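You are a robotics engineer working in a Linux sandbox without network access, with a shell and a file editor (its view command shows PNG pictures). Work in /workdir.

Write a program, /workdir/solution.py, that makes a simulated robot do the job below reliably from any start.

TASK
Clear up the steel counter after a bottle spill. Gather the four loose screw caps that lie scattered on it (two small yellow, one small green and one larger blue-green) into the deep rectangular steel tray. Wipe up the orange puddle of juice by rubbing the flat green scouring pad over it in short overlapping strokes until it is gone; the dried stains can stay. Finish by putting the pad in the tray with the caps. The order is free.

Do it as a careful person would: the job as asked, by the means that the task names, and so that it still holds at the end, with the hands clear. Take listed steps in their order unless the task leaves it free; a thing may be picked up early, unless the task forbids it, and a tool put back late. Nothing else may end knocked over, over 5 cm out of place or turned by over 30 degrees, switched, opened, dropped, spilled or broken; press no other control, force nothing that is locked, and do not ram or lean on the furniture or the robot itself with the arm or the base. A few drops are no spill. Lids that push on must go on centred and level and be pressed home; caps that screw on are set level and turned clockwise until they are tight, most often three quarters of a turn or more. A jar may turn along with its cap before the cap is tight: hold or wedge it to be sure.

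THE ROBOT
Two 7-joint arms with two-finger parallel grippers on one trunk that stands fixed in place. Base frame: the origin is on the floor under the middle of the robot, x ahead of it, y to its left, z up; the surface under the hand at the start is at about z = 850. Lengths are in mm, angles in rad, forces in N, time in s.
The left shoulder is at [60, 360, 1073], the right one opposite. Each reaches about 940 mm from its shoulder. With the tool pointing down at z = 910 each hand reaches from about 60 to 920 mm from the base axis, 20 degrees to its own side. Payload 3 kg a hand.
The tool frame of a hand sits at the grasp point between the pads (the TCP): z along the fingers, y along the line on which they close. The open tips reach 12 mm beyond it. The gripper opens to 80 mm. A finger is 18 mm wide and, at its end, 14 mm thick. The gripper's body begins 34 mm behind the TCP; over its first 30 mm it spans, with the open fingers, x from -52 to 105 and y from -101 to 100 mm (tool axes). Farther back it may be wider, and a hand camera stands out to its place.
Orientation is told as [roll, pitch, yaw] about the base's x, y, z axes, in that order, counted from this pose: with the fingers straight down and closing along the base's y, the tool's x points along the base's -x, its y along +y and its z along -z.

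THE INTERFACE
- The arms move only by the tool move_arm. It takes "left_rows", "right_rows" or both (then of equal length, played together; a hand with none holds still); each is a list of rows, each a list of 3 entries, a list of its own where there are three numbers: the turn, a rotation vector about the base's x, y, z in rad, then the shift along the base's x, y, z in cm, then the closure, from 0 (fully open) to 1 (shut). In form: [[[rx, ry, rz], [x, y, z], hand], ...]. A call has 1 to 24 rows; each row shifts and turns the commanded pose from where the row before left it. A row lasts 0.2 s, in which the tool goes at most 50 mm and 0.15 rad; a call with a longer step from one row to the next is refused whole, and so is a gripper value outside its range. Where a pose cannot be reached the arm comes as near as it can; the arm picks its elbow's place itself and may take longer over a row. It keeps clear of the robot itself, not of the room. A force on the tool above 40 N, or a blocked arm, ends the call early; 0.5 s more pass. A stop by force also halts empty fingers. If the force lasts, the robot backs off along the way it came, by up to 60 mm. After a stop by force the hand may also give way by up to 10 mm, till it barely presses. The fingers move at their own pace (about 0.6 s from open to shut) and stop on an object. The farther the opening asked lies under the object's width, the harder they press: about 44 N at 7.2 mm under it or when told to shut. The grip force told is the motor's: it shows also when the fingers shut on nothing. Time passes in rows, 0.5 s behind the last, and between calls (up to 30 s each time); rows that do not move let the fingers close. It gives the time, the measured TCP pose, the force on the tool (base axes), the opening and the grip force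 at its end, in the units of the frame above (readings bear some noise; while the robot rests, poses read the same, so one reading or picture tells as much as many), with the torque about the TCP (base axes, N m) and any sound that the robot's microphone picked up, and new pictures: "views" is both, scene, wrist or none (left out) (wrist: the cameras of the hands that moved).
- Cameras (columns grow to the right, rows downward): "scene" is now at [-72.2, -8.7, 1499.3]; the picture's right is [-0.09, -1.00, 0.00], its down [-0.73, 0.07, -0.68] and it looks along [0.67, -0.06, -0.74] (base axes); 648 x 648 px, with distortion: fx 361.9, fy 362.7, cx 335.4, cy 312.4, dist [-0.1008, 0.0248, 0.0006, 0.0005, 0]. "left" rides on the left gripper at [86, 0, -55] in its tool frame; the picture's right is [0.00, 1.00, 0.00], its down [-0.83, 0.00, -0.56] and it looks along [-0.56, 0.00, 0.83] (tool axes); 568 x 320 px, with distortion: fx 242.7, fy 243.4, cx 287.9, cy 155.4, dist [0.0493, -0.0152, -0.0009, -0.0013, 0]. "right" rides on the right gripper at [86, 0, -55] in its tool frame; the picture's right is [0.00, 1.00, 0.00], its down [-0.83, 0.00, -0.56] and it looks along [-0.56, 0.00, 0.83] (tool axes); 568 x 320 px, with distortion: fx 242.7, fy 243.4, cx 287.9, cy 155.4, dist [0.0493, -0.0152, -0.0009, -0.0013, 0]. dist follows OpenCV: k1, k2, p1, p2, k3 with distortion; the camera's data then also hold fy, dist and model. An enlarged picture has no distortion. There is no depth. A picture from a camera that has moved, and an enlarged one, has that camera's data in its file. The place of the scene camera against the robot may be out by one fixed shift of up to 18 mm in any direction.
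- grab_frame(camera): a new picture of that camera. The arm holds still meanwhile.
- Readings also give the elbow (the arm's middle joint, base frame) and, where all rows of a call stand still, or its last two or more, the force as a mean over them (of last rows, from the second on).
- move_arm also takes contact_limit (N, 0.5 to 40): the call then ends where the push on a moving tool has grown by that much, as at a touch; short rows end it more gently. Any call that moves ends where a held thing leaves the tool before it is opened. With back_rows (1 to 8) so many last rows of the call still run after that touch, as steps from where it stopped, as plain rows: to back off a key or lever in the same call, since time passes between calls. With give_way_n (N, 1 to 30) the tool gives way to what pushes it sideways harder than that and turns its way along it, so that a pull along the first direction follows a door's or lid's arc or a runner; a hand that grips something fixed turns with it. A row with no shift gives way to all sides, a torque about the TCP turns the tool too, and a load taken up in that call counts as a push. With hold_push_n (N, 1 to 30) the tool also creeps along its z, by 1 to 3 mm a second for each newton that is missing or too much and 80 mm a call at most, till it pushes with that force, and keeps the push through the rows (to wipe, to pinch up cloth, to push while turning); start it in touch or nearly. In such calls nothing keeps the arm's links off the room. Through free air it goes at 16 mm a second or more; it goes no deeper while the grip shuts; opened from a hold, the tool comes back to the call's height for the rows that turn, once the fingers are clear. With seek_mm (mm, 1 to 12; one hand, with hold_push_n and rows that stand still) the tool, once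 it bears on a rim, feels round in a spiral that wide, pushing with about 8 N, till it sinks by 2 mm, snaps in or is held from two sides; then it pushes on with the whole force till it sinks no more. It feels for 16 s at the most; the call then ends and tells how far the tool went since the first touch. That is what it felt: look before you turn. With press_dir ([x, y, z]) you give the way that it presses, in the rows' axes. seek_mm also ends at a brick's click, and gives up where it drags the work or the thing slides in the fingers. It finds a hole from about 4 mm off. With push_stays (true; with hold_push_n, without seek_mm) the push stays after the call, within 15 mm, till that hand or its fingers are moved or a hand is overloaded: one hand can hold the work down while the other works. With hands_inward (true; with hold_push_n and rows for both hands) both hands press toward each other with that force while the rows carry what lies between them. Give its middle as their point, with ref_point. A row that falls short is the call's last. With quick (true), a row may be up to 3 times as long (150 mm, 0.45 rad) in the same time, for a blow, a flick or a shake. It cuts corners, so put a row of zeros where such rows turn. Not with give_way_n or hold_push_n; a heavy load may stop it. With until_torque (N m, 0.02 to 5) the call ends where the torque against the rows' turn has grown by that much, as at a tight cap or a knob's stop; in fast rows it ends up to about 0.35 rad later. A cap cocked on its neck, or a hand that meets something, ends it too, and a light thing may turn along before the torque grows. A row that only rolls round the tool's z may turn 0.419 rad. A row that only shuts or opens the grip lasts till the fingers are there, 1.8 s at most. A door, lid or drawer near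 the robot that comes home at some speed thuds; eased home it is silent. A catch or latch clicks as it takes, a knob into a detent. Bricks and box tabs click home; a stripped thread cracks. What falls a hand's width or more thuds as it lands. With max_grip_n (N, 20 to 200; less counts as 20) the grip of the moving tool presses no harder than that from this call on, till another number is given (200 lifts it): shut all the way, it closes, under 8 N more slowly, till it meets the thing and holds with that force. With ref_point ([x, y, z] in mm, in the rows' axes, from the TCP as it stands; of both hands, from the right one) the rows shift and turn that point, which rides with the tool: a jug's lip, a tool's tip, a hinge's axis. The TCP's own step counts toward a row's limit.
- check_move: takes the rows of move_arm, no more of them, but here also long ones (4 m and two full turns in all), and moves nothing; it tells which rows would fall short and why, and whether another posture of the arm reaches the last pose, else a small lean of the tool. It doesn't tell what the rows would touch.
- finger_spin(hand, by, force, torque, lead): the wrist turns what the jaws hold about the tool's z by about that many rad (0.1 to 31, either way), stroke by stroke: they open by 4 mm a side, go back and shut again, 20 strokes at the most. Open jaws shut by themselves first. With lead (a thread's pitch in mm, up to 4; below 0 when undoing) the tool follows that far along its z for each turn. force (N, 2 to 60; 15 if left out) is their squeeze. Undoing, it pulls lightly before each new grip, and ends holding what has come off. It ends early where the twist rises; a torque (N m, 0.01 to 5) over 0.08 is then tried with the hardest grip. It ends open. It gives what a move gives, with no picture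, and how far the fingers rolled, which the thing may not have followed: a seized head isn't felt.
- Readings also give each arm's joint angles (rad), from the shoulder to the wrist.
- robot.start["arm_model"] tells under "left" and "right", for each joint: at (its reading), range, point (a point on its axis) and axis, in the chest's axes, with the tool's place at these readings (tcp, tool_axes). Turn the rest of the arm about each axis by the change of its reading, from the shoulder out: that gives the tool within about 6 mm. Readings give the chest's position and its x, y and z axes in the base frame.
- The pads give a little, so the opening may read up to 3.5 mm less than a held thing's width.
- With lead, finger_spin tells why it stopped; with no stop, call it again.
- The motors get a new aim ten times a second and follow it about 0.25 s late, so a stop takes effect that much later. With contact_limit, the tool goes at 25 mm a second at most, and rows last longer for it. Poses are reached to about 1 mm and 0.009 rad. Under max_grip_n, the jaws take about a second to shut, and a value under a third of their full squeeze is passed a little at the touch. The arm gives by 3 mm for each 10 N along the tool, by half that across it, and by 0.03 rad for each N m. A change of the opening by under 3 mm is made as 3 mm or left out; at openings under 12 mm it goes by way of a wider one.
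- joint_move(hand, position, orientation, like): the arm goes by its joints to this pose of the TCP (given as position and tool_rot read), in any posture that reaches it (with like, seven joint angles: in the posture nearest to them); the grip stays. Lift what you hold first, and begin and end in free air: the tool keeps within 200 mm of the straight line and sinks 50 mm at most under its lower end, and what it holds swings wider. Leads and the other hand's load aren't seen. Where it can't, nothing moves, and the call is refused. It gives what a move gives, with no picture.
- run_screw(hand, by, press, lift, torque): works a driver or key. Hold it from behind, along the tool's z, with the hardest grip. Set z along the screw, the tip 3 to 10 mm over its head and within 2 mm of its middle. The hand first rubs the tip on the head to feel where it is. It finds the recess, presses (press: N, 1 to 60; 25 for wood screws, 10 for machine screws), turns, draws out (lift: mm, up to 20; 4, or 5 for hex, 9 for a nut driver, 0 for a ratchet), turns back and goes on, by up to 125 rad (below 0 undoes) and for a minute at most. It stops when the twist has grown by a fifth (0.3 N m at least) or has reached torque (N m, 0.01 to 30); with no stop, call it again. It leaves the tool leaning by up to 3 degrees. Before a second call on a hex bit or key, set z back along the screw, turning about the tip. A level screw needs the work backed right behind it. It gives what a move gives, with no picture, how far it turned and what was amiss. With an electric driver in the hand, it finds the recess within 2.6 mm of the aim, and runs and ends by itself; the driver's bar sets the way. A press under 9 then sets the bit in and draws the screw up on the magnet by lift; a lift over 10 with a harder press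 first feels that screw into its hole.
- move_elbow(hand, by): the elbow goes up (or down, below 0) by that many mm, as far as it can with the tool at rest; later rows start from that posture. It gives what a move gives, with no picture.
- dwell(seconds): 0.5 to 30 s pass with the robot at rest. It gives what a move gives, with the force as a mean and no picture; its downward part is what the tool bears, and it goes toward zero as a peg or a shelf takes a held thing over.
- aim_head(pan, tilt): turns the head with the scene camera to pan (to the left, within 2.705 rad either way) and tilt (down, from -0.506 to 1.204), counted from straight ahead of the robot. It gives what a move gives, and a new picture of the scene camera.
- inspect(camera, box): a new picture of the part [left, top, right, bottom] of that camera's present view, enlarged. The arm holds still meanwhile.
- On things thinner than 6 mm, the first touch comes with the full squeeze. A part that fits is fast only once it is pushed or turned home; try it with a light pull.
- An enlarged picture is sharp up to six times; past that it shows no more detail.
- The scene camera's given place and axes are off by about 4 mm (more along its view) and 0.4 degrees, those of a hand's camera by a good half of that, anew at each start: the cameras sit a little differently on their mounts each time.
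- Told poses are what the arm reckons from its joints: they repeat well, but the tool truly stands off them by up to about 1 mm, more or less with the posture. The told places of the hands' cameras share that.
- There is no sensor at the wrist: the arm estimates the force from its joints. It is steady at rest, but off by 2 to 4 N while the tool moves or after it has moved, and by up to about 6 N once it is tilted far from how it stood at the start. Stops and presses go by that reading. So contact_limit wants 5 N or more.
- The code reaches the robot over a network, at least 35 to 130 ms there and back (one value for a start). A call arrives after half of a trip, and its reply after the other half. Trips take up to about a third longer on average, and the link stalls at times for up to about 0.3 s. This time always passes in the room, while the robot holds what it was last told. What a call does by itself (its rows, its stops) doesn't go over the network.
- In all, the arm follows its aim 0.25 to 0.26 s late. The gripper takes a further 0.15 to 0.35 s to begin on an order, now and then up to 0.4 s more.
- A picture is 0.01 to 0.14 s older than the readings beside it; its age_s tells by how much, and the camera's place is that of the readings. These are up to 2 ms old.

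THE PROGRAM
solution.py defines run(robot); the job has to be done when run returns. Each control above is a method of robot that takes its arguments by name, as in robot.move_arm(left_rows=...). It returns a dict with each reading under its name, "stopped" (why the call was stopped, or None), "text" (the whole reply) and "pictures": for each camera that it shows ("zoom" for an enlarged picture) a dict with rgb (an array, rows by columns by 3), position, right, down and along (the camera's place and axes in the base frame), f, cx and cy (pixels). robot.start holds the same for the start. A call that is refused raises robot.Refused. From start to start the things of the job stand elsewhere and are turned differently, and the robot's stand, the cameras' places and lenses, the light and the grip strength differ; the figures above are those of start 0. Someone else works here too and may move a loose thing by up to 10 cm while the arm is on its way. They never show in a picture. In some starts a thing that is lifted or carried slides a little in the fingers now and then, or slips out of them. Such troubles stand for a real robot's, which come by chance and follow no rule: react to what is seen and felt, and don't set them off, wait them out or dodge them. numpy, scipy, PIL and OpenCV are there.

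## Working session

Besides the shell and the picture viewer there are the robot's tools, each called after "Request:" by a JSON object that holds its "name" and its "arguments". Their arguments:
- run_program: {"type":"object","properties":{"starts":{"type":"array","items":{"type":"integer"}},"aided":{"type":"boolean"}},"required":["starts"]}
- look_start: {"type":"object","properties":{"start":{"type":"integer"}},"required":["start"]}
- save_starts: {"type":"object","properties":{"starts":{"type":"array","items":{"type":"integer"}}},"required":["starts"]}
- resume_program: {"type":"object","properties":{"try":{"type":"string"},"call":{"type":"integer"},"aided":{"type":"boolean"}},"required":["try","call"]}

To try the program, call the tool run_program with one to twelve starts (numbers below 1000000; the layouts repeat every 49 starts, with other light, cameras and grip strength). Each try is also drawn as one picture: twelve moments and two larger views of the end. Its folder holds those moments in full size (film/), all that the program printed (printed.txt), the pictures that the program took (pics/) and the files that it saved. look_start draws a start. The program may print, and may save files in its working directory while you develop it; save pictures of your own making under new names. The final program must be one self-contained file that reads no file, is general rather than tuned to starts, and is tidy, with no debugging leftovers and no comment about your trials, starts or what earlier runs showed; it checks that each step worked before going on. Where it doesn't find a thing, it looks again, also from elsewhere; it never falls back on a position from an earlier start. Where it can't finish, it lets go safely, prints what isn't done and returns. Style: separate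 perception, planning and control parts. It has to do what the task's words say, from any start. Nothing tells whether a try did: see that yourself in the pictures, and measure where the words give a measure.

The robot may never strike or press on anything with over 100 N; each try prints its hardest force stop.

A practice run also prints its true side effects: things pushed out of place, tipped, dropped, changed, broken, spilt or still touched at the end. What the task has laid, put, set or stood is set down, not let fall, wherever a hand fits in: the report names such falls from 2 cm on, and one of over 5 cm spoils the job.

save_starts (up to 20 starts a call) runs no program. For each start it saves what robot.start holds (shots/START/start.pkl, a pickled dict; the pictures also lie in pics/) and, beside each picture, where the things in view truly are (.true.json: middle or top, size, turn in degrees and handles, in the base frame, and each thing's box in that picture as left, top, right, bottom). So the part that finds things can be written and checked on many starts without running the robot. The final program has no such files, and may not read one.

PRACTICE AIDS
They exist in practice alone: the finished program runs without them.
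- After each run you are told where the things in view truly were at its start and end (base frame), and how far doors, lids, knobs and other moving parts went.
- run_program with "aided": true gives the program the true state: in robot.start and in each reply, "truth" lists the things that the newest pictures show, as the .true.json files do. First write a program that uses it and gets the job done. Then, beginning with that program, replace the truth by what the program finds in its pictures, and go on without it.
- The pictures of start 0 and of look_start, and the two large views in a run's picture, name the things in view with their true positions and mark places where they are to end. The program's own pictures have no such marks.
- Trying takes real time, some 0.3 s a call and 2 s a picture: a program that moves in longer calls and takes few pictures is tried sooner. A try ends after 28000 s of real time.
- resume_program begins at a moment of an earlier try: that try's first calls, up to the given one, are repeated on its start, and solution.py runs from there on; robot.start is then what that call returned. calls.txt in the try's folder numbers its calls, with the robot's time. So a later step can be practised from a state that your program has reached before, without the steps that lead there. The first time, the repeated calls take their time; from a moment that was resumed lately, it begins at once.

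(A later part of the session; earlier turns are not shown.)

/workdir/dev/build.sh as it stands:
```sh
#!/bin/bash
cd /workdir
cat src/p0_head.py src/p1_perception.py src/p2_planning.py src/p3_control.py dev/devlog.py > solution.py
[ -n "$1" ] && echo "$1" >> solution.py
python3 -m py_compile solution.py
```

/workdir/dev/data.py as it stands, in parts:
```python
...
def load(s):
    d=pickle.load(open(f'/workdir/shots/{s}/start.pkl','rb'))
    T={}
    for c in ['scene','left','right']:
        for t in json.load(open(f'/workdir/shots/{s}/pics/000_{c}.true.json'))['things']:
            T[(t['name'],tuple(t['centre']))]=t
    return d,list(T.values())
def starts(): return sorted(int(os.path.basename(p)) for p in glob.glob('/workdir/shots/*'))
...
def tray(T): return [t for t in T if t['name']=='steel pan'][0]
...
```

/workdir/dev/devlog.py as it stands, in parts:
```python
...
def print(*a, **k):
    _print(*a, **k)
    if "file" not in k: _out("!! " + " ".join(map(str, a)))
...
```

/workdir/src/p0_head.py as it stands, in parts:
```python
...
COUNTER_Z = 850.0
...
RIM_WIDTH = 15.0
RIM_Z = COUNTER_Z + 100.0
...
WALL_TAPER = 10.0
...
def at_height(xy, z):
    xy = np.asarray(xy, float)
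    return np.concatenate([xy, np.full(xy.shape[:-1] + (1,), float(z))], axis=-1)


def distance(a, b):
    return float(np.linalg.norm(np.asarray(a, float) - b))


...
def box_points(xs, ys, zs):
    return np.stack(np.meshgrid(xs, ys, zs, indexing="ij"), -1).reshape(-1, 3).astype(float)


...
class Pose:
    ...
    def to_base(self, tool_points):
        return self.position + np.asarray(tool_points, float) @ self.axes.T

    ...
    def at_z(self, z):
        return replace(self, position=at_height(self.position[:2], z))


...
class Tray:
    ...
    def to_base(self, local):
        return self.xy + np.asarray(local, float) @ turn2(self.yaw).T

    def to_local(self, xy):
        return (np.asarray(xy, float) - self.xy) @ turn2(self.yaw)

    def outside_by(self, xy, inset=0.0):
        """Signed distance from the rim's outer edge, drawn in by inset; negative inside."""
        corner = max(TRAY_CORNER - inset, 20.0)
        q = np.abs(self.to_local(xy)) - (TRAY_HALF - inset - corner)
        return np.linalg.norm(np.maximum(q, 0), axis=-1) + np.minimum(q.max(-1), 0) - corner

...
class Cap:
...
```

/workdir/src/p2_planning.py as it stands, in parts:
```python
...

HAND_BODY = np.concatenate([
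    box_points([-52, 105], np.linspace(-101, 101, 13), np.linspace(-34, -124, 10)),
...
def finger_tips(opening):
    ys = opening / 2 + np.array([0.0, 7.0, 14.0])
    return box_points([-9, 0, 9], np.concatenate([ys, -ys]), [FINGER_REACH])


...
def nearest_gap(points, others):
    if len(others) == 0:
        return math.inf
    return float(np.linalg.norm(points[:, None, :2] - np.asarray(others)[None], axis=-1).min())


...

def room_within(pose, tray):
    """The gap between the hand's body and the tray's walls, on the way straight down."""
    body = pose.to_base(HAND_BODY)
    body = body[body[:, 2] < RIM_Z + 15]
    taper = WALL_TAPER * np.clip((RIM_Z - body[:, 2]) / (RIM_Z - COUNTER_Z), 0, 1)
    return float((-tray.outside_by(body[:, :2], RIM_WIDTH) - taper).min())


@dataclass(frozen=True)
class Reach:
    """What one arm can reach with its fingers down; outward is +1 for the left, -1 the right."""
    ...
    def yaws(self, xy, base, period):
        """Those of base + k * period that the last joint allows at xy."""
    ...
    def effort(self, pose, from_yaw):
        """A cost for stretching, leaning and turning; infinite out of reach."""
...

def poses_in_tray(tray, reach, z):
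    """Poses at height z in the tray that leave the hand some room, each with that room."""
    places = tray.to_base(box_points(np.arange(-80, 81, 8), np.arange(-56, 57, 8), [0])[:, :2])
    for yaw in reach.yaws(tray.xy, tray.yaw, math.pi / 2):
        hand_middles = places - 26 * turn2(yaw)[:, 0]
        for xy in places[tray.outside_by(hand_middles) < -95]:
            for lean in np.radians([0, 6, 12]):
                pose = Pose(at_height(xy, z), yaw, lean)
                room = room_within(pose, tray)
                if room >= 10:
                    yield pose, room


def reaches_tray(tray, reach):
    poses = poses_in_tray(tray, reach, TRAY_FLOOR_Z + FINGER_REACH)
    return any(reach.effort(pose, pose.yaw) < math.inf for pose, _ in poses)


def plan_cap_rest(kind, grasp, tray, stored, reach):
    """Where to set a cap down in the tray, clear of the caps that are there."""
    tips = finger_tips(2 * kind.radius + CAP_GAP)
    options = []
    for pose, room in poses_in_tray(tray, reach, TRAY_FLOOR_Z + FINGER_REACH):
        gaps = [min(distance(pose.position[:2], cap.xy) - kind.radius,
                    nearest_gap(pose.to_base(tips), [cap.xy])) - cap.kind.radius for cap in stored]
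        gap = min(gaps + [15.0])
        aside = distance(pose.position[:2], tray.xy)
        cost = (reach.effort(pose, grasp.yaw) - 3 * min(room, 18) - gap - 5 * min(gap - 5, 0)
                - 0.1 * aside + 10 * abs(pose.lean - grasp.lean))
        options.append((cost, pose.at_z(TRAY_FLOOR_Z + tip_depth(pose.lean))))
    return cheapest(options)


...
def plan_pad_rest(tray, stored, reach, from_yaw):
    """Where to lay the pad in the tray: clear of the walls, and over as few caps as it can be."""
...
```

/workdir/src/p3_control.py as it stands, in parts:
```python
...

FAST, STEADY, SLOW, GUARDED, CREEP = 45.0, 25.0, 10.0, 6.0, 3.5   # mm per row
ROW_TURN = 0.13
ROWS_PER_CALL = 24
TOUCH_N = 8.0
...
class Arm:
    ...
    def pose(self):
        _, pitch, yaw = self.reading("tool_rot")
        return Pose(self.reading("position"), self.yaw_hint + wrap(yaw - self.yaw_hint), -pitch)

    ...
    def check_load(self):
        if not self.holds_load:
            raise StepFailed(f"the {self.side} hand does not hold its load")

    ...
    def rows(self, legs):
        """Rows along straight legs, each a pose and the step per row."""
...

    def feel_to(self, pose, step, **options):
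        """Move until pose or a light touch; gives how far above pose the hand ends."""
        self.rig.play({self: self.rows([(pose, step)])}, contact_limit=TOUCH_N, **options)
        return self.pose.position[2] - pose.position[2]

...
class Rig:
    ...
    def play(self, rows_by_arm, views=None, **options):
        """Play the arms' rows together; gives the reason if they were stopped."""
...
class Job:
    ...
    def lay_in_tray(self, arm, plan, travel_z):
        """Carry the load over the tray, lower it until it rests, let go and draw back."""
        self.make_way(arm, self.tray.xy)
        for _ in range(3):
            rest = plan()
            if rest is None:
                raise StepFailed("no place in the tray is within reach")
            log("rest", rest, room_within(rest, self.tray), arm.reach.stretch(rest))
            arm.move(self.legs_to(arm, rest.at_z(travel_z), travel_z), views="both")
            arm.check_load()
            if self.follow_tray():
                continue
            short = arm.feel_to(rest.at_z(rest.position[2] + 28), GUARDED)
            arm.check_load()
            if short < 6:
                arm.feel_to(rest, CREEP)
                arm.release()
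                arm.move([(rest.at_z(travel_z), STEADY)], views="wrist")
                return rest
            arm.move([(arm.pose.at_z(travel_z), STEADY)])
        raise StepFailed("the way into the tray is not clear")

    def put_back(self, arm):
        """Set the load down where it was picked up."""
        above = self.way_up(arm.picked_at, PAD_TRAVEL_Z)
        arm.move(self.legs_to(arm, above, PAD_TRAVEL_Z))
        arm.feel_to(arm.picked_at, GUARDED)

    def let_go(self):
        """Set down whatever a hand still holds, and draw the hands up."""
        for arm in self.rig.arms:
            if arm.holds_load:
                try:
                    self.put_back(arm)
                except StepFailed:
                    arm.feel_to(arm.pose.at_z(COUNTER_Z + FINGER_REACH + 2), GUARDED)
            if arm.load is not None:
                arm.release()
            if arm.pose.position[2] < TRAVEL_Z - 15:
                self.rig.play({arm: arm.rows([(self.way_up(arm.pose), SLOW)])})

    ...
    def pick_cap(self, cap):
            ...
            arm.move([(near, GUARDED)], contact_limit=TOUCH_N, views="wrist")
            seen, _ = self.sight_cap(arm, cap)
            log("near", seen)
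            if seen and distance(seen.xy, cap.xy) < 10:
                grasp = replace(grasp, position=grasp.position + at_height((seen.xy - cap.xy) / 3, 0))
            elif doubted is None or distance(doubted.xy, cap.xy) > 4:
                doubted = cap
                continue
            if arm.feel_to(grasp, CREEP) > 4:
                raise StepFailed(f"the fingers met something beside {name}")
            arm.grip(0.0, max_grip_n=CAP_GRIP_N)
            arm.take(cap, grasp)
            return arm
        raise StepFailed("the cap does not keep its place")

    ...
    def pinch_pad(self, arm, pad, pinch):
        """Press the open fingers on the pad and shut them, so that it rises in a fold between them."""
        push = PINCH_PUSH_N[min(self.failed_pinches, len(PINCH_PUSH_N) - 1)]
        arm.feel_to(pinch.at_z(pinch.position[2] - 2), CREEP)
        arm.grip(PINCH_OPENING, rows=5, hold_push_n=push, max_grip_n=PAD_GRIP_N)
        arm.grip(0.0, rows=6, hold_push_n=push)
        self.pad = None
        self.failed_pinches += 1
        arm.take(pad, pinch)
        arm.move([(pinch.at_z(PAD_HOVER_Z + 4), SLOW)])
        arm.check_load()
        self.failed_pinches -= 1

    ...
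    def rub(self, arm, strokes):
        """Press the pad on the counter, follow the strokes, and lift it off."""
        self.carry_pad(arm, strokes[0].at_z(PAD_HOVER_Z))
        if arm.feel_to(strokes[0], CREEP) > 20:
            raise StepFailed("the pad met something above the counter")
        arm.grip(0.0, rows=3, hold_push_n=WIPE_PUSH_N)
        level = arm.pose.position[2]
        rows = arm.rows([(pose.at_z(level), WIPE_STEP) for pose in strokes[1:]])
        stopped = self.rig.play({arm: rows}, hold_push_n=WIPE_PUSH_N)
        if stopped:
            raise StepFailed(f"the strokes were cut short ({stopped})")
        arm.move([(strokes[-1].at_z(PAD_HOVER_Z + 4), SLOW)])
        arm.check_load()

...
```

Request:
{"name": "run_program", "arguments": {"starts": [1,2,3,4,7,25,27,29,11,12], "aided": true}}

```text
start 1: the program ran to its end; ended at 130 s after 45 calls; force stops 0; side effects: none; picture: runs/008_start1/film.png
truly, at the start (base frame, mm): lid middle [431.0, 80.0, 855.0], turned -90.0 degrees; steel pan middle [536.0, -89.0, 900.0], turned 0.0 degrees; lid middle [461.0, -400.0, 855.0], turned -90.0 degrees; lid middle [561.0, -410.0, 861.0], turned -90.0 degrees; lid middle [531.0, 90.0, 855.0], turned -90.0 degrees; scouring pad middle [700.0, 170.0, 855.0]; mug middle [940.0, -330.0, 1497.0], turned -140.0 degrees
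truly, at the end (base frame, mm): lid middle [519.0, -121.0, 859.0], turned -94.0 degrees; steel pan middle [536.0, -89.0, 900.0], turned 0.0 degrees; lid middle [604.0, -86.0, 859.0], turned -180.0 degrees; lid middle [517.0, -48.0, 865.0], turned -90.0 degrees; lid middle [550.0, -91.0, 859.0], turned -90.0 degrees; scouring pad middle [700.0, 170.0, 855.0]; kitchen scale tare button middle [885.0, 15.0, 869.0], slid to -0.0 (shut 0.0, open 2.0); hand scoop middle [891.0, -170.0, 871.0], turned -85.0 degrees
truly, parts that move: kitchen scale tare button slides from 0 (shut) to 2 (open) mm: -0 at the start, -0 to -0 on the way, -0 at the end; first fridge door turns from 0 (shut) to 105 (open) degrees: 0 at the start, 0 to 0 on the way, 0 at the end; fridge power switch turns from -9 (shut) to 9 (open) degrees: 9 at the start, 9 to 9 on the way, 9 at the end; fridge thermostat dial turns from -60 (shut) to 60 (open) degrees: 0 at the start, 0 to 0 on the way, 0 at the end
[]

start 2: the program ran to its end; ended at 134 s after 48 calls; force stops 0; side effects: none; picture: runs/008_start2/film.png
truly, at the start (base frame, mm): lid middle [498.0, 80.0, 855.0], turned -90.0 degrees; steel pan middle [650.0, -155.0, 900.0], turned -2.0 degrees; lid middle [528.0, -400.0, 855.0], turned -90.0 degrees; lid middle [628.0, -410.0, 861.0], turned -90.0 degrees; lid middle [598.0, 90.0, 855.0], turned -90.0 degrees; scouring pad middle [700.0, 170.0, 855.0]
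truly, at the end (base frame, mm): lid middle [634.0, -191.0, 859.0], turned -92.0 degrees; steel pan middle [650.0, -155.0, 900.0], turned -2.0 degrees; lid middle [579.0, -153.0, 859.0], turned -1.0 degrees; lid middle [670.0, -118.0, 865.0], turned -92.0 degrees; lid middle [635.0, -165.0, 865.0], turned -89.0 degrees; scouring pad middle [700.0, 170.0, 855.0]; hand scoop middle [958.0, -170.0, 871.0], turned -85.0 degrees; kitchen scale tare button middle [952.0, 15.0, 869.0], slid to -0.0 (shut 0.0, open 2.0)
truly, parts that move: kitchen scale tare button slides from 0 (shut) to 2 (open) mm: -0 at the start, -0 to -0 on the way, -0 at the end; fridge power switch turns from -9 (shut) to 9 (open) degrees: 9 at the start, 9 to 9 on the way, 9 at the end; fridge thermostat dial turns from -60 (shut) to 60 (open) degrees: 0 at the start, 0 to 0 on the way, 0 at the end; first fridge door turns from 0 (shut) to 105 (open) degrees: 0 at the start, 0 to 0 on the way, 0 at the end
[]

start 3: the program ran to its end; ended at 125 s after 45 calls; force stops 0; side effects: none; picture: runs/008_start3/film.png
truly, at the start (base frame, mm): lid middle [400.0, 80.0, 855.0], turned -90.0 degrees; steel pan middle [493.0, -164.0, 900.0], turned 178.0 degrees; lid middle [430.0, -400.0, 855.0], turned -90.0 degrees; lid middle [530.0, -410.0, 861.0], turned -90.0 degrees; lid middle [500.0, 90.0, 855.0], turned -90.0 degrees; scouring pad middle [650.0, 170.0, 855.0]; nail brush middle [640.0, -550.0, 867.0], turned -102.0 degrees; teaspoon middle [810.0, 300.0, 857.0], turned -80.0 degrees; sanitiser bottle trigger middle [1003.0, -433.0, 1075.0], turned to -0.0 degrees (shut 0.0, open 20.0)
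truly, at the end (base frame, mm): lid middle [509.0, -206.0, 859.0], turned -90.0 degrees; steel pan middle [493.0, -164.0, 900.0], turned 178.0 degrees; lid middle [567.0, -169.0, 859.0], turned 180.0 degrees; lid middle [512.0, -126.0, 865.0], turned -91.0 degrees; lid middle [469.0, -173.0, 859.0], turned -90.0 degrees; scouring pad middle [650.0, 170.0, 855.0]; hand scoop middle [860.0, -170.0, 871.0], turned -85.0 degrees
truly, parts that move: sanitiser bottle trigger turns from 0 (shut) to 20 (open) degrees: -0 at the start, -0 to -0 on the way, -0 at the end; fridge power switch turns from -9 (shut) to 9 (open) degrees: 9 at the start, 9 to 9 on the way, 9 at the end; kitchen scale tare button slides from 0 (shut) to 2 (open) mm: -0 at the start, -0 to -0 on the way, -0 at the end; fridge thermostat dial turns from -60 (shut) to 60 (open) degrees: 0 at the start, 0 to 0 on the way, 0 at the end; first fridge door turns from 0 (shut) to 105 (open) degrees: 0 at the start, 0 to 0 on the way, 0 at the end
[]

start 4: the program ran to its end; ended at 129 s after 45 calls; force stops 0; side effects: none; picture: runs/008_start4/film.png
truly, at the start (base frame, mm): lid middle [334.0, 130.0, 855.0], turned -90.0 degrees; steel pan middle [497.0, -62.0, 900.0], turned 169.0 degrees; lid middle [364.0, -350.0, 855.0], turned -90.0 degrees; lid middle [464.0, -360.0, 861.0], turned -90.0 degrees; lid middle [434.0, 140.0, 855.0], turned -90.0 degrees; scouring pad middle [600.0, 220.0, 855.0]; dinner plate middle [900.0, 190.0, 1462.0], turned -113.0 degrees; teaspoon middle [744.0, 350.0, 857.0], turned -80.0 degrees; clear tub lid middle [894.0, 340.0, 956.0], turned -87.0 degrees; nail brush middle [574.0, -500.0, 867.0], turned -102.0 degrees; used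 mug middle [824.0, -320.0, 897.0], turned 110.0 degrees; hand scoop middle [794.0, -120.0, 871.0], turned -85.0 degrees; kitchen scale tare button middle [788.0, 65.0, 869.0], slid to -0.0 (shut 0.0, open 2.0)
truly, at the end (base frame, mm): lid middle [507.0, -106.0, 859.0], turned -129.0 degrees; steel pan middle [497.0, -62.0, 900.0], turned 169.0 degrees; lid middle [423.0, -52.0, 859.0], turned -10.0 degrees; lid middle [522.0, -23.0, 865.0], turned -104.0 degrees; lid middle [484.0, -72.0, 859.0], turned -92.0 degrees; scouring pad middle [600.0, 220.0, 855.0]; hand scoop middle [794.0, -120.0, 871.0], turned -85.0 degrees; kitchen scale tare button middle [788.0, 65.0, 869.0], slid to -0.0 (shut 0.0, open 2.0)
truly, parts that move: kitchen scale tare button slides from 0 (shut) to 2 (open) mm: -0 at the start, -0 to -0 on the way, -0 at the end; fridge power switch turns from -9 (shut) to 9 (open) degrees: 9 at the start, 9 to 9 on the way, 9 at the end; fridge thermostat dial turns from -60 (shut) to 60 (open) degrees: 0 at the start, 0 to 0 on the way, 0 at the end; first fridge door turns from 0 (shut) to 105 (open) degrees: 0 at the start, 0 to 0 on the way, 0 at the end
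[]

start 7: the program ran to its end; ended at 127 s after 45 calls; force stops 0; side effects: none; picture: runs/008_start7/film.png
truly, at the start (base frame, mm): lid middle [396.0, 130.0, 855.0], turned -90.0 degrees; steel pan middle [532.0, -101.0, 900.0], turned 149.0 degrees; lid middle [426.0, -350.0, 855.0], turned -90.0 degrees; lid middle [526.0, -360.0, 861.0], turned -90.0 degrees; lid middle [496.0, 140.0, 855.0], turned -90.0 degrees; scouring pad middle [650.0, 220.0, 855.0]; nail brush middle [636.0, -500.0, 867.0], turned -102.0 degrees
truly, at the end (base frame, mm): lid middle [522.0, -148.0, 859.0], turned -160.0 degrees; steel pan middle [531.0, -102.0, 900.0], turned 149.0 degrees; lid middle [464.0, -67.0, 859.0], turned -30.0 degrees; lid middle [564.0, -76.0, 865.0], turned -98.0 degrees; lid middle [510.0, -105.0, 859.0], turned -110.0 degrees; scouring pad middle [650.0, 220.0, 855.0]; hand scoop middle [856.0, -120.0, 871.0], turned -85.0 degrees; kitchen scale tare button middle [850.0, 65.0, 869.0], slid to -0.0 (shut 0.0, open 2.0)
truly, parts that move: kitchen scale tare button slides from 0 (shut) to 2 (open) mm: -0 at the start, -0 to -0 on the way, -0 at the end; fridge power switch turns from -9 (shut) to 9 (open) degrees: 9 at the start, 9 to 9 on the way, 9 at the end; fridge thermostat dial turns from -60 (shut) to 60 (open) degrees: 0 at the start, 0 to 0 on the way, 0 at the end; first fridge door turns from 0 (shut) to 105 (open) degrees: 0 at the start, 0 to 0 on the way, 0 at the end
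[]

start 25: the program ran to its end; ended at 123 s after 45 calls; force stops 0; side effects: none; picture: runs/008_start25/film.png
truly, at the start (base frame, mm): lid middle [317.0, 80.0, 855.0], turned -90.0 degrees; steel pan middle [430.0, -215.0, 900.0], turned -173.0 degrees; lid middle [347.0, -400.0, 855.0], turned -90.0 degrees; lid middle [447.0, -410.0, 861.0], turned -90.0 degrees; lid middle [417.0, 90.0, 855.0], turned -90.0 degrees; scouring pad middle [600.0, 170.0, 855.0]; teaspoon middle [727.0, 300.0, 857.0], turned -80.0 degrees; clear tub lid middle [877.0, 290.0, 956.0], turned -87.0 degrees; sanitiser bottle trigger middle [921.0, -433.0, 1075.0], turned to -0.0 degrees (shut 0.0, open 20.0); kitchen scale tare button middle [771.0, 15.0, 869.0], slid to -0.0 (shut 0.0, open 2.0)
truly, at the end (base frame, mm): lid middle [420.0, -260.0, 859.0], turned -80.0 degrees; steel pan middle [430.0, -215.0, 900.0], turned -173.0 degrees; lid middle [500.0, -210.0, 859.0], turned -176.0 degrees; lid middle [410.0, -176.0, 865.0], turned -89.0 degrees; lid middle [448.0, -234.0, 859.0], turned -80.0 degrees; scouring pad middle [600.0, 170.0, 855.0]; nail brush middle [557.0, -550.0, 867.0], turned -102.0 degrees; hand scoop middle [777.0, -170.0, 871.0], turned -85.0 degrees
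truly, parts that move: sanitiser bottle trigger turns from 0 (shut) to 20 (open) degrees: -0 at the start, -0 to -0 on the way, -0 at the end; kitchen scale tare button slides from 0 (shut) to 2 (open) mm: -0 at the start, -0 to -0 on the way, -0 at the end; first fridge door turns from 0 (shut) to 105 (open) degrees: 0 at the start, 0 to 0 on the way, 0 at the end; fridge power switch turns from -9 (shut) to 9 (open) degrees: 9 at the start, 9 to 9 on the way, 9 at the end; fridge thermostat dial turns from -60 (shut) to 60 (open) degrees: 0 at the start, 0 to 0 on the way, 0 at the end
[]

start 27: the program ran to its end; ended at 130 s after 45 calls; force stops 0; side effects: none; picture: runs/008_start27/film.png
truly, at the start (base frame, mm): lid middle [314.0, 80.0, 855.0], turned -90.0 degrees; steel pan middle [407.0, -201.0, 900.0], turned -88.0 degrees; lid middle [344.0, -400.0, 855.0], turned -90.0 degrees; lid middle [444.0, -410.0, 861.0], turned -90.0 degrees; lid middle [414.0, 90.0, 855.0], turned -90.0 degrees; scouring pad middle [600.0, 170.0, 855.0]; hand scoop middle [774.0, -170.0, 871.0], turned -85.0 degrees; used mug middle [804.0, -370.0, 897.0], turned 110.0 degrees; sanitiser bottle trigger middle [918.0, -433.0, 1075.0], turned to -0.0 degrees (shut 0.0, open 20.0); teaspoon middle [724.0, 300.0, 857.0], turned -80.0 degrees; lid middle [904.0, -230.0, 956.0], turned -90.0 degrees; clear tub lid middle [874.0, 290.0, 956.0], turned -87.0 degrees; kitchen scale tare button middle [768.0, 15.0, 869.0], slid to -0.0 (shut 0.0, open 2.0); nail brush middle [554.0, -550.0, 867.0], turned -102.0 degrees; soda crystals tub middle [904.0, -230.0, 904.0], turned -90.0 degrees; clear tub middle [874.0, 290.0, 900.0], turned -87.0 degrees
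truly, at the end (base frame, mm): lid middle [399.0, -181.0, 859.0], turned -180.0 degrees; steel pan middle [406.0, -201.0, 900.0], turned -89.0 degrees; lid middle [364.0, -221.0, 859.0], turned 1.0 degrees; lid middle [447.0, -219.0, 865.0], turned -177.0 degrees; lid middle [410.0, -274.0, 859.0], turned -90.0 degrees; scouring pad middle [600.0, 170.0, 855.0]; nail brush middle [554.0, -550.0, 867.0], turned -102.0 degrees; hand scoop middle [774.0, -170.0, 871.0], turned -85.0 degrees
truly, parts that move: sanitiser bottle trigger turns from 0 (shut) to 20 (open) degrees: -0 at the start, -0 to -0 on the way, -0 at the end; kitchen scale tare button slides from 0 (shut) to 2 (open) mm: -0 at the start, -0 to -0 on the way, -0 at the end; first fridge door turns from 0 (shut) to 105 (open) degrees: 0 at the start, 0 to 0 on the way, 0 at the end; fridge power switch turns from -9 (shut) to 9 (open) degrees: 9 at the start, 9 to 9 on the way, 9 at the end; fridge thermostat dial turns from -60 (shut) to 60 (open) degrees: 0 at the start, 0 to 0 on the way, 0 at the end
[]

start 29: the program ran to its end; ended at 125 s after 45 calls; force stops 0; side effects: none; picture: runs/008_start29/film.png
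truly, at the start (base frame, mm): lid middle [374.0, 130.0, 855.0], turned -90.0 degrees; steel pan middle [514.0, -175.0, 900.0], turned 3.0 degrees; lid middle [404.0, -350.0, 855.0], turned -90.0 degrees; lid middle [504.0, -360.0, 861.0], turned -90.0 degrees; lid middle [474.0, 140.0, 855.0], turned -90.0 degrees; scouring pad middle [650.0, 220.0, 855.0]; mug middle [890.0, -280.0, 1497.0], turned -140.0 degrees; sanitiser bottle trigger middle [978.0, -384.0, 1075.0], turned to -0.0 degrees (shut 0.0, open 20.0); used mug middle [864.0, -320.0, 897.0], turned 110.0 degrees; hand scoop middle [834.0, -120.0, 871.0], turned -85.0 degrees; lid middle [964.0, -180.0, 956.0], turned -90.0 degrees; side plate middle [950.0, -80.0, 1460.0], turned -113.0 degrees; side plate middle [950.0, -80.0, 1466.0], turned -69.0 degrees; nail brush middle [614.0, -500.0, 867.0], turned -102.0 degrees; mug middle [890.0, -410.0, 1497.0], turned -157.0 degrees; side plate middle [950.0, -80.0, 1472.0], turned -88.0 degrees
truly, at the end (base frame, mm): lid middle [499.0, -215.0, 859.0], turned -90.0 degrees; steel pan middle [514.0, -175.0, 900.0], turned 3.0 degrees; lid middle [578.0, -173.0, 859.0], turned -179.0 degrees; lid middle [495.0, -140.0, 865.0], turned -89.0 degrees; lid middle [521.0, -182.0, 859.0], turned -91.0 degrees; scouring pad middle [650.0, 220.0, 855.0]; hand scoop middle [834.0, -120.0, 871.0], turned -85.0 degrees; nail brush middle [614.0, -500.0, 867.0], turned -102.0 degrees; used mug middle [864.0, -320.0, 897.0], turned 110.0 degrees
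truly, parts that move: sanitiser bottle trigger turns from 0 (shut) to 20 (open) degrees: -0 at the start, -0 to -0 on the way, -0 at the end; first fridge door turns from 0 (shut) to 105 (open) degrees: 0 at the start, 0 to 0 on the way, 0 at the end; kitchen scale tare button slides from 0 (shut) to 2 (open) mm: -0 at the start, -0 to -0 on the way, -0 at the end; fridge power switch turns from -9 (shut) to 9 (open) degrees: 9 at the start, 9 to 9 on the way, 9 at the end; fridge thermostat dial turns from -60 (shut) to 60 (open) degrees: 0 at the start, 0 to 0 on the way, 0 at the end
[]

start 11: the program ran to its end; ended at 124 s after 45 calls; force stops 0; side effects: none; picture: runs/008_start11/film.png
truly, at the start (base frame, mm): lid middle [381.0, 30.0, 855.0], turned -90.0 degrees; steel pan middle [590.0, -254.0, 900.0], turned 7.0 degrees; lid middle [411.0, -450.0, 855.0], turned -90.0 degrees; lid middle [511.0, -460.0, 861.0], turned -90.0 degrees; lid middle [481.0, 40.0, 855.0], turned -90.0 degrees; scouring pad middle [650.0, 120.0, 855.0]; nail brush middle [621.0, -600.0, 867.0], turned -102.0 degrees
truly, at the end (base frame, mm): lid middle [519.0, -263.0, 859.0], turned -170.0 degrees; steel pan middle [590.0, -254.0, 900.0], turned 7.0 degrees; lid middle [662.0, -244.0, 859.0], turned -140.0 degrees; lid middle [569.0, -214.0, 865.0], turned -89.0 degrees; lid middle [569.0, -282.0, 859.0], turned -80.0 degrees; scouring pad middle [650.0, 120.0, 855.0]; hand scoop middle [841.0, -220.0, 871.0], turned -85.0 degrees; used mug middle [871.0, -420.0, 897.0], turned 110.0 degrees; lid middle [971.0, -280.0, 956.0], turned -90.0 degrees; nail brush middle [621.0, -600.0, 867.0], turned -102.0 degrees; soda crystals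 tub middle [971.0, -280.0, 904.0], turned -90.0 degrees
truly, parts that move: kitchen scale tare button slides from 0 (shut) to 2 (open) mm: -0 at the start, -0 to -0 on the way, -0 at the end; sanitiser bottle trigger turns from 0 (shut) to 20 (open) degrees: -0 at the start, -0 to -0 on the way, -0 at the end; fridge power switch turns from -9 (shut) to 9 (open) degrees: 9 at the start, 9 to 9 on the way, 9 at the end; fridge thermostat dial turns from -60 (shut) to 60 (open) degrees: 0 at the start, 0 to 0 on the way, 0 at the end; first fridge door turns from 0 (shut) to 105 (open) degrees: 0 at the start, 0 to 0 on the way, 0 at the end
[]

start 12: the program ran to its end; ended at 127 s after 45 calls; force stops 0; side effects: none; picture: runs/008_start12/film.png
truly, at the start (base frame, mm): lid middle [315.0, 30.0, 855.0], turned -90.0 degrees; steel pan middle [456.0, -244.0, 900.0], turned 1.0 degrees; lid middle [345.0, -450.0, 855.0], turned -90.0 degrees; lid middle [445.0, -460.0, 861.0], turned -90.0 degrees; lid middle [415.0, 40.0, 855.0], turned -90.0 degrees; scouring pad middle [600.0, 120.0, 855.0]; teaspoon middle [725.0, 250.0, 857.0], turned -80.0 degrees; kitchen scale tare button middle [769.0, -35.0, 869.0], slid to -0.0 (shut 0.0, open 2.0); clear tub lid middle [875.0, 240.0, 956.0], turned -87.0 degrees
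truly, at the end (base frame, mm): lid middle [440.0, -276.0, 859.0], turned -90.0 degrees; steel pan middle [456.0, -244.0, 900.0], turned 1.0 degrees; lid middle [383.0, -246.0, 859.0], turned -1.0 degrees; lid middle [439.0, -205.0, 865.0], turned -89.0 degrees; lid middle [480.0, -252.0, 859.0], turned -90.0 degrees; scouring pad middle [600.0, 120.0, 855.0]; hand scoop middle [775.0, -220.0, 871.0], turned -85.0 degrees; nail brush middle [555.0, -600.0, 867.0], turned -102.0 degrees; kitchen scale tare button middle [769.0, -35.0, 869.0], slid to -0.0 (shut 0.0, open 2.0)
truly, parts that move: kitchen scale tare button slides from 0 (shut) to 2 (open) mm: -0 at the start, -0 to -0 on the way, -0 at the end; first fridge door turns from 0 (shut) to 105 (open) degrees: 0 at the start, 0 to 0 on the way, 0 at the end; fridge power switch turns from -9 (shut) to 9 (open) degrees: 9 at the start, 9 to 9 on the way, 9 at the end; fridge thermostat dial turns from -60 (shut) to 60 (open) degrees: 0 at the start, 0 to 0 on the way, 0 at the end
[]
```

```bash
cd /workdir; for s in 1 2 3 4 7 25 27 29 11 12; do echo "$s: $(grep '# rest' runs/008_start$s/log.txt | awk '{printf "%s/%s ", $(NF-1), $NF}') | $(grep '# hover' runs/008_start$s/log.txt | awk '{printf "%s ", $NF}') | $(grep -c MOVED runs/008_start$s/log.txt) $(tail -3 runs/008_start$s/log.txt | grep -o '^\[[0-9]*\]')"; done; grep -v "tray fit" runs/008_start2/log.txt | tail -32 | cut -c1-175
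```

```text
1: 20.40/467.28 11.40/522.82 20.40/579.45 15.40/579.65  | 137.27 127.74 6.75 17.65  | 0 
2: 20.40/567.65 11.40/470.99 23.09/678.19 15.40/690.36  | 70.62 63.83 46.53 45.65 59.73  | 0 
3: 20.40/420.03 11.40/452.66 20.40/634.40 15.40/584.15  | 58.68 52.48 58.02 71.43  | 0 
4: 20.40/479.70 11.40/391.13 20.40/557.80 15.40/513.13  | 99.24 106.24 16.24 15.27  | 0 
7: 20.40/488.66 11.40/413.50 20.40/598.44 15.40/559.01  | 37.67 39.48 28.31 14.67  | 0 
25: 20.40/306.83 11.40/379.76 20.40/627.25 23.40/619.31  | 20.86 14.61 105.99 104.87  | 0 
27: 20.40/325.18 20.40/249.77 15.40/548.96 11.40/637.61  | 20.83 9.78 72.61 77.23  | 0 
29: 20.40/401.23 11.40/470.14 20.40/637.05 15.40/625.00  | 15.47 6.68 126.23 130.85  | 0 
11: 20.40/440.28 11.40/523.69 11.40/685.34 15.09/693.66  | 20.93 19.51 106.23 102.46  | 0 
12: 20.40/320.97 11.40/254.72 25.40/653.69 15.40/654.17  | 30.89 18.90 92.23 100.20  | 0 
[157] t=95.4 l Pose[ 634.  -188.7  894.1]y-92l12 F=[1.2 1.4 1.1] w=26.2 g=22.7 cont8.0 
[162] t=97.6 l Pose[ 634.6 -188.4  870.6]y-92l12 F=[-0.9 -0.2  6.5] w=26.2 g=22.4 cont8.0 
[164] t=99.2 l Pose[ 634.8 -188.3  870.5]y-92l12 F=[0.4 0.6 1.8] w=40.1 g=0.0  
[167] t=100.8 l Pose[ 634.7 -187.5  991.7]y-92l12 F=[0.2 1.1 2. ] w=40.1 g=0.1  
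      T lid[634, -190, 859] steel[650, -155, 900]y-2 lid[579, -153, 859] lid[670, -118, 865] lid[598, 90, 855] scour[700, 170, 855]
  # placed [green[ 631.6 -193.6]0.84x1]
[172] t=103.7 l Pose[599.1  86.1 994.9]y-92l0 F=[-0.6  1.9 -0.7] w=53.0 g=0.2  
      T lid[634, -190, 859] steel[650, -155, 900]y-2 lid[579, -153, 859] lid[670, -118, 865] lid[598, 90, 855] scour[700, 170, 855]
  # hover yellow[595.8  89.5]0.84x1 Pose[595.8  89.5 863. ]y-92l0 59.73
[173] t=105.0 l Pose[595.9  88.6 995.4]y-92l0 F=[-0.9  1.4 -0.2] w=53.0 g=0.0  
[178] t=110.1 l Pose[596.5  90.4 887.3]y-92l-0 F=[-0.3  1.8  0.3] w=53.0 g=0.2 cont8.0 
      T lid[634, -190, 859] steel[650, -155, 900]y-2 lid[579, -153, 859] lid[670, -118, 865] lid[598, 90, 855] scour[700, 170, 855]
  # near yellow[596.2  88.7]0.90x1
[182] t=112.8 l Pose[595.4  90.  862.9]y-92l-0 F=[0.3 0.5 0.6] w=53.0 g=0.2 cont8.0 
[184] t=114.8 l Pose[595.4  90.  863. ]y-92l-0 F=[0.3 0.5 0.5] w=26.4 g=23.0 max_25.0 
  # rest Pose[ 635.4 -164.3  865. ]y-92l0 15.40 690.36
[191] t=117.9 l Pose[ 635.4 -164.2  994.9]y-92l-0 F=[0.6 1.  1.7] w=26.4 g=22.2  
      T lid[634, -190, 859] steel[650, -155, 900]y-2 lid[579, -153, 859] lid[670, -118, 865] lid[635, -164, 988] scour[700, 170, 855]
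[201] t=122.9 l Pose[ 635.4 -165.   893. ]y-92l-0 F=[1.2 0.5 0.5] w=26.4 g=23.0 cont8.0 
[206] t=125.0 l Pose[ 635.5 -164.4  877.7]y-92l-0 F=[-0.8 -0.1  0.3] w=26.4 g=22.7 cont8.0 stopped in row 8 (left hand): the force on the tool changed by as much as was asked;
[210] t=126.4 l Pose[ 635.5 -164.4  877.7]y-92l-0 F=[-1.   0.  -0.1] w=40.3 g=0.1  
[212] t=128.0 l Pose[ 635.3 -163.9  994.1]y-92l-0 F=[2.3 1.7 2.2] w=40.3 g=0.1  
      T lid[634, -191, 859] steel[650, -155, 900]y-2 lid[579, -153, 859] lid[670, -118, 865] lid[635, -165, 865]tilt26 scour[700, 170, 855]
  # placed [yellow[ 632.7 -171.3]0.82x1]
[217] t=130.6 l Pose[ 540.6  153.1 1181.5]y-20l-14 F=[0.9 0.7 0.3] w=14.4 g=0.0  
      T lid[634, -191, 859] steel[650, -155, 900]y-2 lid[579, -153, 859] lid[670, -118, 865] lid[635, -165, 865]tilt26 scour[700, 170, 855]
[217] t=130.6 r Pose[ 541.5 -467.4 1180. ]y20l-14 F=[-0.9  0.6  0. ] w=13.2 g=0.0  
      T lid[634, -191, 859] steel[650, -155, 900]y-2 lid[579, -153, 859] lid[670, -118, 865] lid[635, -165, 865]tilt26 scour[700, 170, 855]
[221] t=133.6 r Pose[ 652.2 -155.8 1109.3]y90l-17 F=[-1.5 -0.3 -0.9] w=79.9 g=0.0  
      T lid[634, -191, 859] steel[650, -155, 900]y-2 lid[579, -153, 859] lid[670, -118, 865] lid[635, -165, 865]tilt26 scour[700, 170, 855]
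  # survey Tray[ 651.3 -156.8]178.6 stored [yellow[ 577.8 -153.7]0.81x1 yellow[ 634.8 -162.9]0.77x1 green[ 634.4 -166.5]0.60x1 teal[ 671.7 -116.3]0.80x1] loose [green[324.9  7
!! []
```

```bash
cd /workdir && python3 - <<'E'
p='src/p2_planning.py'; s=open(p).read()
s=s.replace('''HAND_BODY = np.concatenate([''','''HAND_EDGES = box_points([-52, 105], [-101, 101], np.linspace(-34, -124, 10))
HAND_BODY = np.concatenate([''')
a=s.index("def room_within"); b=s.index("@dataclass(frozen=True)\nclass Reach")
s=s[:a]+'''def room_within(pose, tray, shifts=(0.0, 0.0)):
    """The gap between the hand's body and the tray's walls, for each shift of the pose."""
    body = pose.to_base(HAND_EDGES)
    body = body[body[:, 2] < RIM_Z + 15]
    taper = WALL_TAPER * np.clip((RIM_Z - body[:, 2]) / (RIM_Z - COUNTER_Z), 0, 1)
    places = body[:, :2] + np.asarray(shifts)[..., None, :]
    return (-tray.outside_by(places, RIM_WIDTH) - taper).min(-1)


'''+s[b:]
a=s.index("def poses_in_tray"); b=s.index("def reaches_tray")
s=s[:a]+'''def poses_in_tray(tray, reach, z):
    """Poses at height z in the tray that leave the hand some room, each with that room."""
    places = tray.to_base(box_points(np.arange(-85, 86, 5), np.arange(-60, 61, 5), [0])[:, :2])
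    for yaw in reach.yaws(tray.xy, tray.yaw, math.pi / 2):
        for lean in np.radians([0, 6, 12]):
            rooms = room_within(Pose(at_height([0, 0], z), yaw, lean), tray, places)
            for xy, room in zip(places[rooms >= 10], rooms[rooms >= 10]):
                yield Pose(at_height(xy, z), yaw, lean), float(room)


'''+s[b:]
s=s.replace('''        gap = min(gaps + [15.0])
        aside = distance(pose.position[:2], tray.xy)
        cost = (reach.effort(pose, grasp.yaw) - 3 * min(room, 18) - gap - 5 * min(gap - 5, 0)
                - 0.1 * aside + 10 * abs(pose.lean - grasp.lean))''','''        gap = min(gaps + [12.0])
        aside = np.minimum(np.abs(tray.to_local(pose.position[:2])), 50).sum()
        cost = (reach.effort(pose, grasp.yaw) - 4 * min(room, 14) - 0.2 * min(room, 20)
                - 0.7 * gap - 5 * min(gap - 4, 0) - 0.4 * aside + 10 * abs(pose.lean - grasp.lean))''')
open(p,'w').write(s)
E
dev/build.sh; cat > dev/t4.py <<'E'
import sys,time; sys.path.insert(0,'dev'); sys.path.insert(0,'.')
import numpy as np, data, solution as S
K={k.colour:k for k in S.CAP_KINDS}
worst=0
for s in data.starts():
    d,T=data.load(s); t=data.tray(T); tray=S.Tray(np.array(t['centre'][:2]),np.radians(t['yaw']))
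    R={side:S.Reach(np.add(d["chest position"],d["arm_model"][side]["point"][0]),o) for side,o in(('left',1.),('right',-1.))}
    stored=[]; o=''
    for side,col in(('right','teal'),('right','yellow'),('left','green'),('left','yellow')):
        t0=time.time(); g=S.Pose(None,R[side].working_yaw,0)
        p=S.plan_cap_rest(K[col],g,tray,stored,R[side]); worst=max(worst,time.time()-t0)
        tips=p.to_base(S.finger_tips(2*K[col].radius+13))
        gap=min([99]+[min(S.distance(p.position[:2],c.xy)-K[col].radius,S.nearest_gap(tips,[c.xy]))-c.kind.radius for c in stored])
        stored.append(S.Cap(K[col],p.position[:2])); o+=' r%.0f g%.0f|'%(S.room_within(p,tray),gap)
    p=S.plan_pad_rest(tray,stored,R['left'],-1.43)
    print(s,o,'pad r%.0f l%.0f'%(S.room_within(p,tray),np.degrees(p.lean)),' '.join('%.0f'%S.distance(p.position[:2],c.xy) for c in stored))
print(worst)
E
python3 dev/t4.py
```

```text
0  r15 g99| r16 g7| r15 g35| r16 g6| pad r22 l0 60 51 30 46
1  r15 g99| r16 g7| r15 g35| r16 g6| pad r22 l0 60 51 30 46
2  r15 g99| r16 g7| r14 g33| r11 g14| pad r17 l6 75 25 35 47
3  r15 g99| r16 g7| r15 g35| r16 g6| pad r22 l0 60 51 30 46
4  r15 g99| r16 g7| r15 g35| r16 g6| pad r22 l0 60 51 30 46
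5  r15 g99| r16 g7| r15 g28| r16 g9| pad r23 l0 67 32 36 30
6  r15 g99| r16 g7| r14 g43| r16 g8| pad r18 l0 55 49 40 7
7  r15 g99| r16 g7| r15 g35| r16 g6| pad r22 l0 60 51 30 46
8  r15 g99| r16 g7| r15 g35| r16 g6| pad r22 l0 60 51 30 46
9  r15 g99| r15 g59| r16 g13| r15 g2| pad r22 l0 54 60 54 75
10  r15 g99| r16 g7| r15 g35| r15 g5| pad r22 l0 60 51 30 46
11  r15 g99| r16 g7| r14 g19| r11 g18| pad r14 l12 70 61 0 56
12  r15 g99| r16 g7| r16 g31| r14 g5| pad r23 l0 63 39 32 50
13  r15 g99| r16 g7| r14 g43| r15 g8| pad r17 l6 60 51 35 5
14  r15 g99| r16 g7| r14 g33| r11 g14| pad r17 l6 75 25 35 47
15  r15 g99| r15 g53| r16 g13| r14 g3| pad r22 l0 60 30 45 60
16  r15 g99| r16 g7| r15 g28| r16 g9| pad r23 l0 67 32 36 30
17  r15 g99| r15 g59| r16 g7| r14 g5| pad r23 l0 46 62 16 53
18  r15 g99| r16 g7| r14 g33| r11 g19| pad r17 l6 75 25 35 52
19  r15 g99| r16 g7| r14 g43| r16 g8| pad r18 l0 55 49 40 7
20  r15 g99| r16 g7| r15 g28| r11 g24| pad r23 l0 65 35 39 76
21  r15 g99| r16 g7| r15 g35| r16 g6| pad r22 l0 60 51 30 46
22  r15 g99| r16 g7| r15 g41| r16 g8| pad r21 l6 79 30 54 45
23  r15 g99| r15 g59| r16 g3| r16 g8| pad r22 l0 54 60 71 25
24  r15 g99| r16 g7| r15 g35| r16 g6| pad r22 l0 60 51 30 46
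25  r15 g99| r16 g7| r15 g28| r16 g9| pad r23 l0 67 32 36 30
26  r15 g99| r16 g7| r15 g35| r16 g6| pad r22 l0 60 51 30 46
27  r15 g99| r15 g59| r16 g13| r15 g2| pad r22 l0 54 60 54 75
28  r15 g99| r15 g59| r16 g13| r15 g2| pad r22 l0 54 60 54 75
29  r15 g99| r16 g7| r15 g35| r16 g6| pad r22 l0 60 51 30 46
0.08233428001403809
```

```bash
cd /workdir && python3 - <<'E'
p='src/p3_control.py'; s=open(p).read()
s=s.replace('''    def feel_to(self, pose, step, **options):
        """Move until pose or a light touch; gives how far above pose the hand ends."""
        self.rig.play({self: self.rows([(pose, step)])}, contact_limit=TOUCH_N, **options)
''','''    def feel_to(self, pose):
        """Move until pose or a light touch, slowly at the end; gives how far above pose it ends."""
        legs = [(pose, CREEP)]
        back = self.pose.position - pose.position
        if np.linalg.norm(back) > 2 * CREEP_LENGTH:
            nearly = pose.position + CREEP_LENGTH * back / np.linalg.norm(back)
            legs.insert(0, (replace(pose, position=nearly), GUARDED))
        self.rig.play({self: self.rows(legs)}, contact_limit=TOUCH_N)
''')
s=s.replace("ROW_TURN = 0.13\n","CREEP_LENGTH = 21.0\nROW_TURN = 0.13\n").replace("45.0, 25.0, 10.0, 6.0, 3.5","45.0, 25.0, 10.0, 7.5, 3.6")
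s=s.replace('''            short = arm.feel_to(rest.at_z(rest.position[2] + 28), GUARDED)
            arm.check_load()
            if short < 6:
                arm.feel_to(rest, CREEP)
''','''            short = arm.feel_to(rest)
            arm.check_load()
            if short < 40:
''')
s=s.replace("arm.feel_to(arm.picked_at, GUARDED)","arm.feel_to(arm.picked_at)").replace("FINGER_REACH + 2), GUARDED)","FINGER_REACH + 2))").replace("arm.feel_to(grasp, CREEP)","arm.feel_to(grasp)").replace("- 2), CREEP)","- 2))").replace("arm.feel_to(strokes[0], CREEP)","arm.feel_to(strokes[0])")
open(p,'w').write(s)
E
grep -n "feel_to" src/p3_control.py; dev/build.sh
```

```text
96:    def feel_to(self, pose):
352:            short = arm.feel_to(rest)
365:        arm.feel_to(arm.picked_at)
374:                    arm.feel_to(arm.pose.at_z(COUNTER_Z + FINGER_REACH + 2))
444:            if arm.feel_to(grasp) > 4:
505:        arm.feel_to(pinch.at_z(pinch.position[2] - 2))
549:        if arm.feel_to(strokes[0]) > 20:
```

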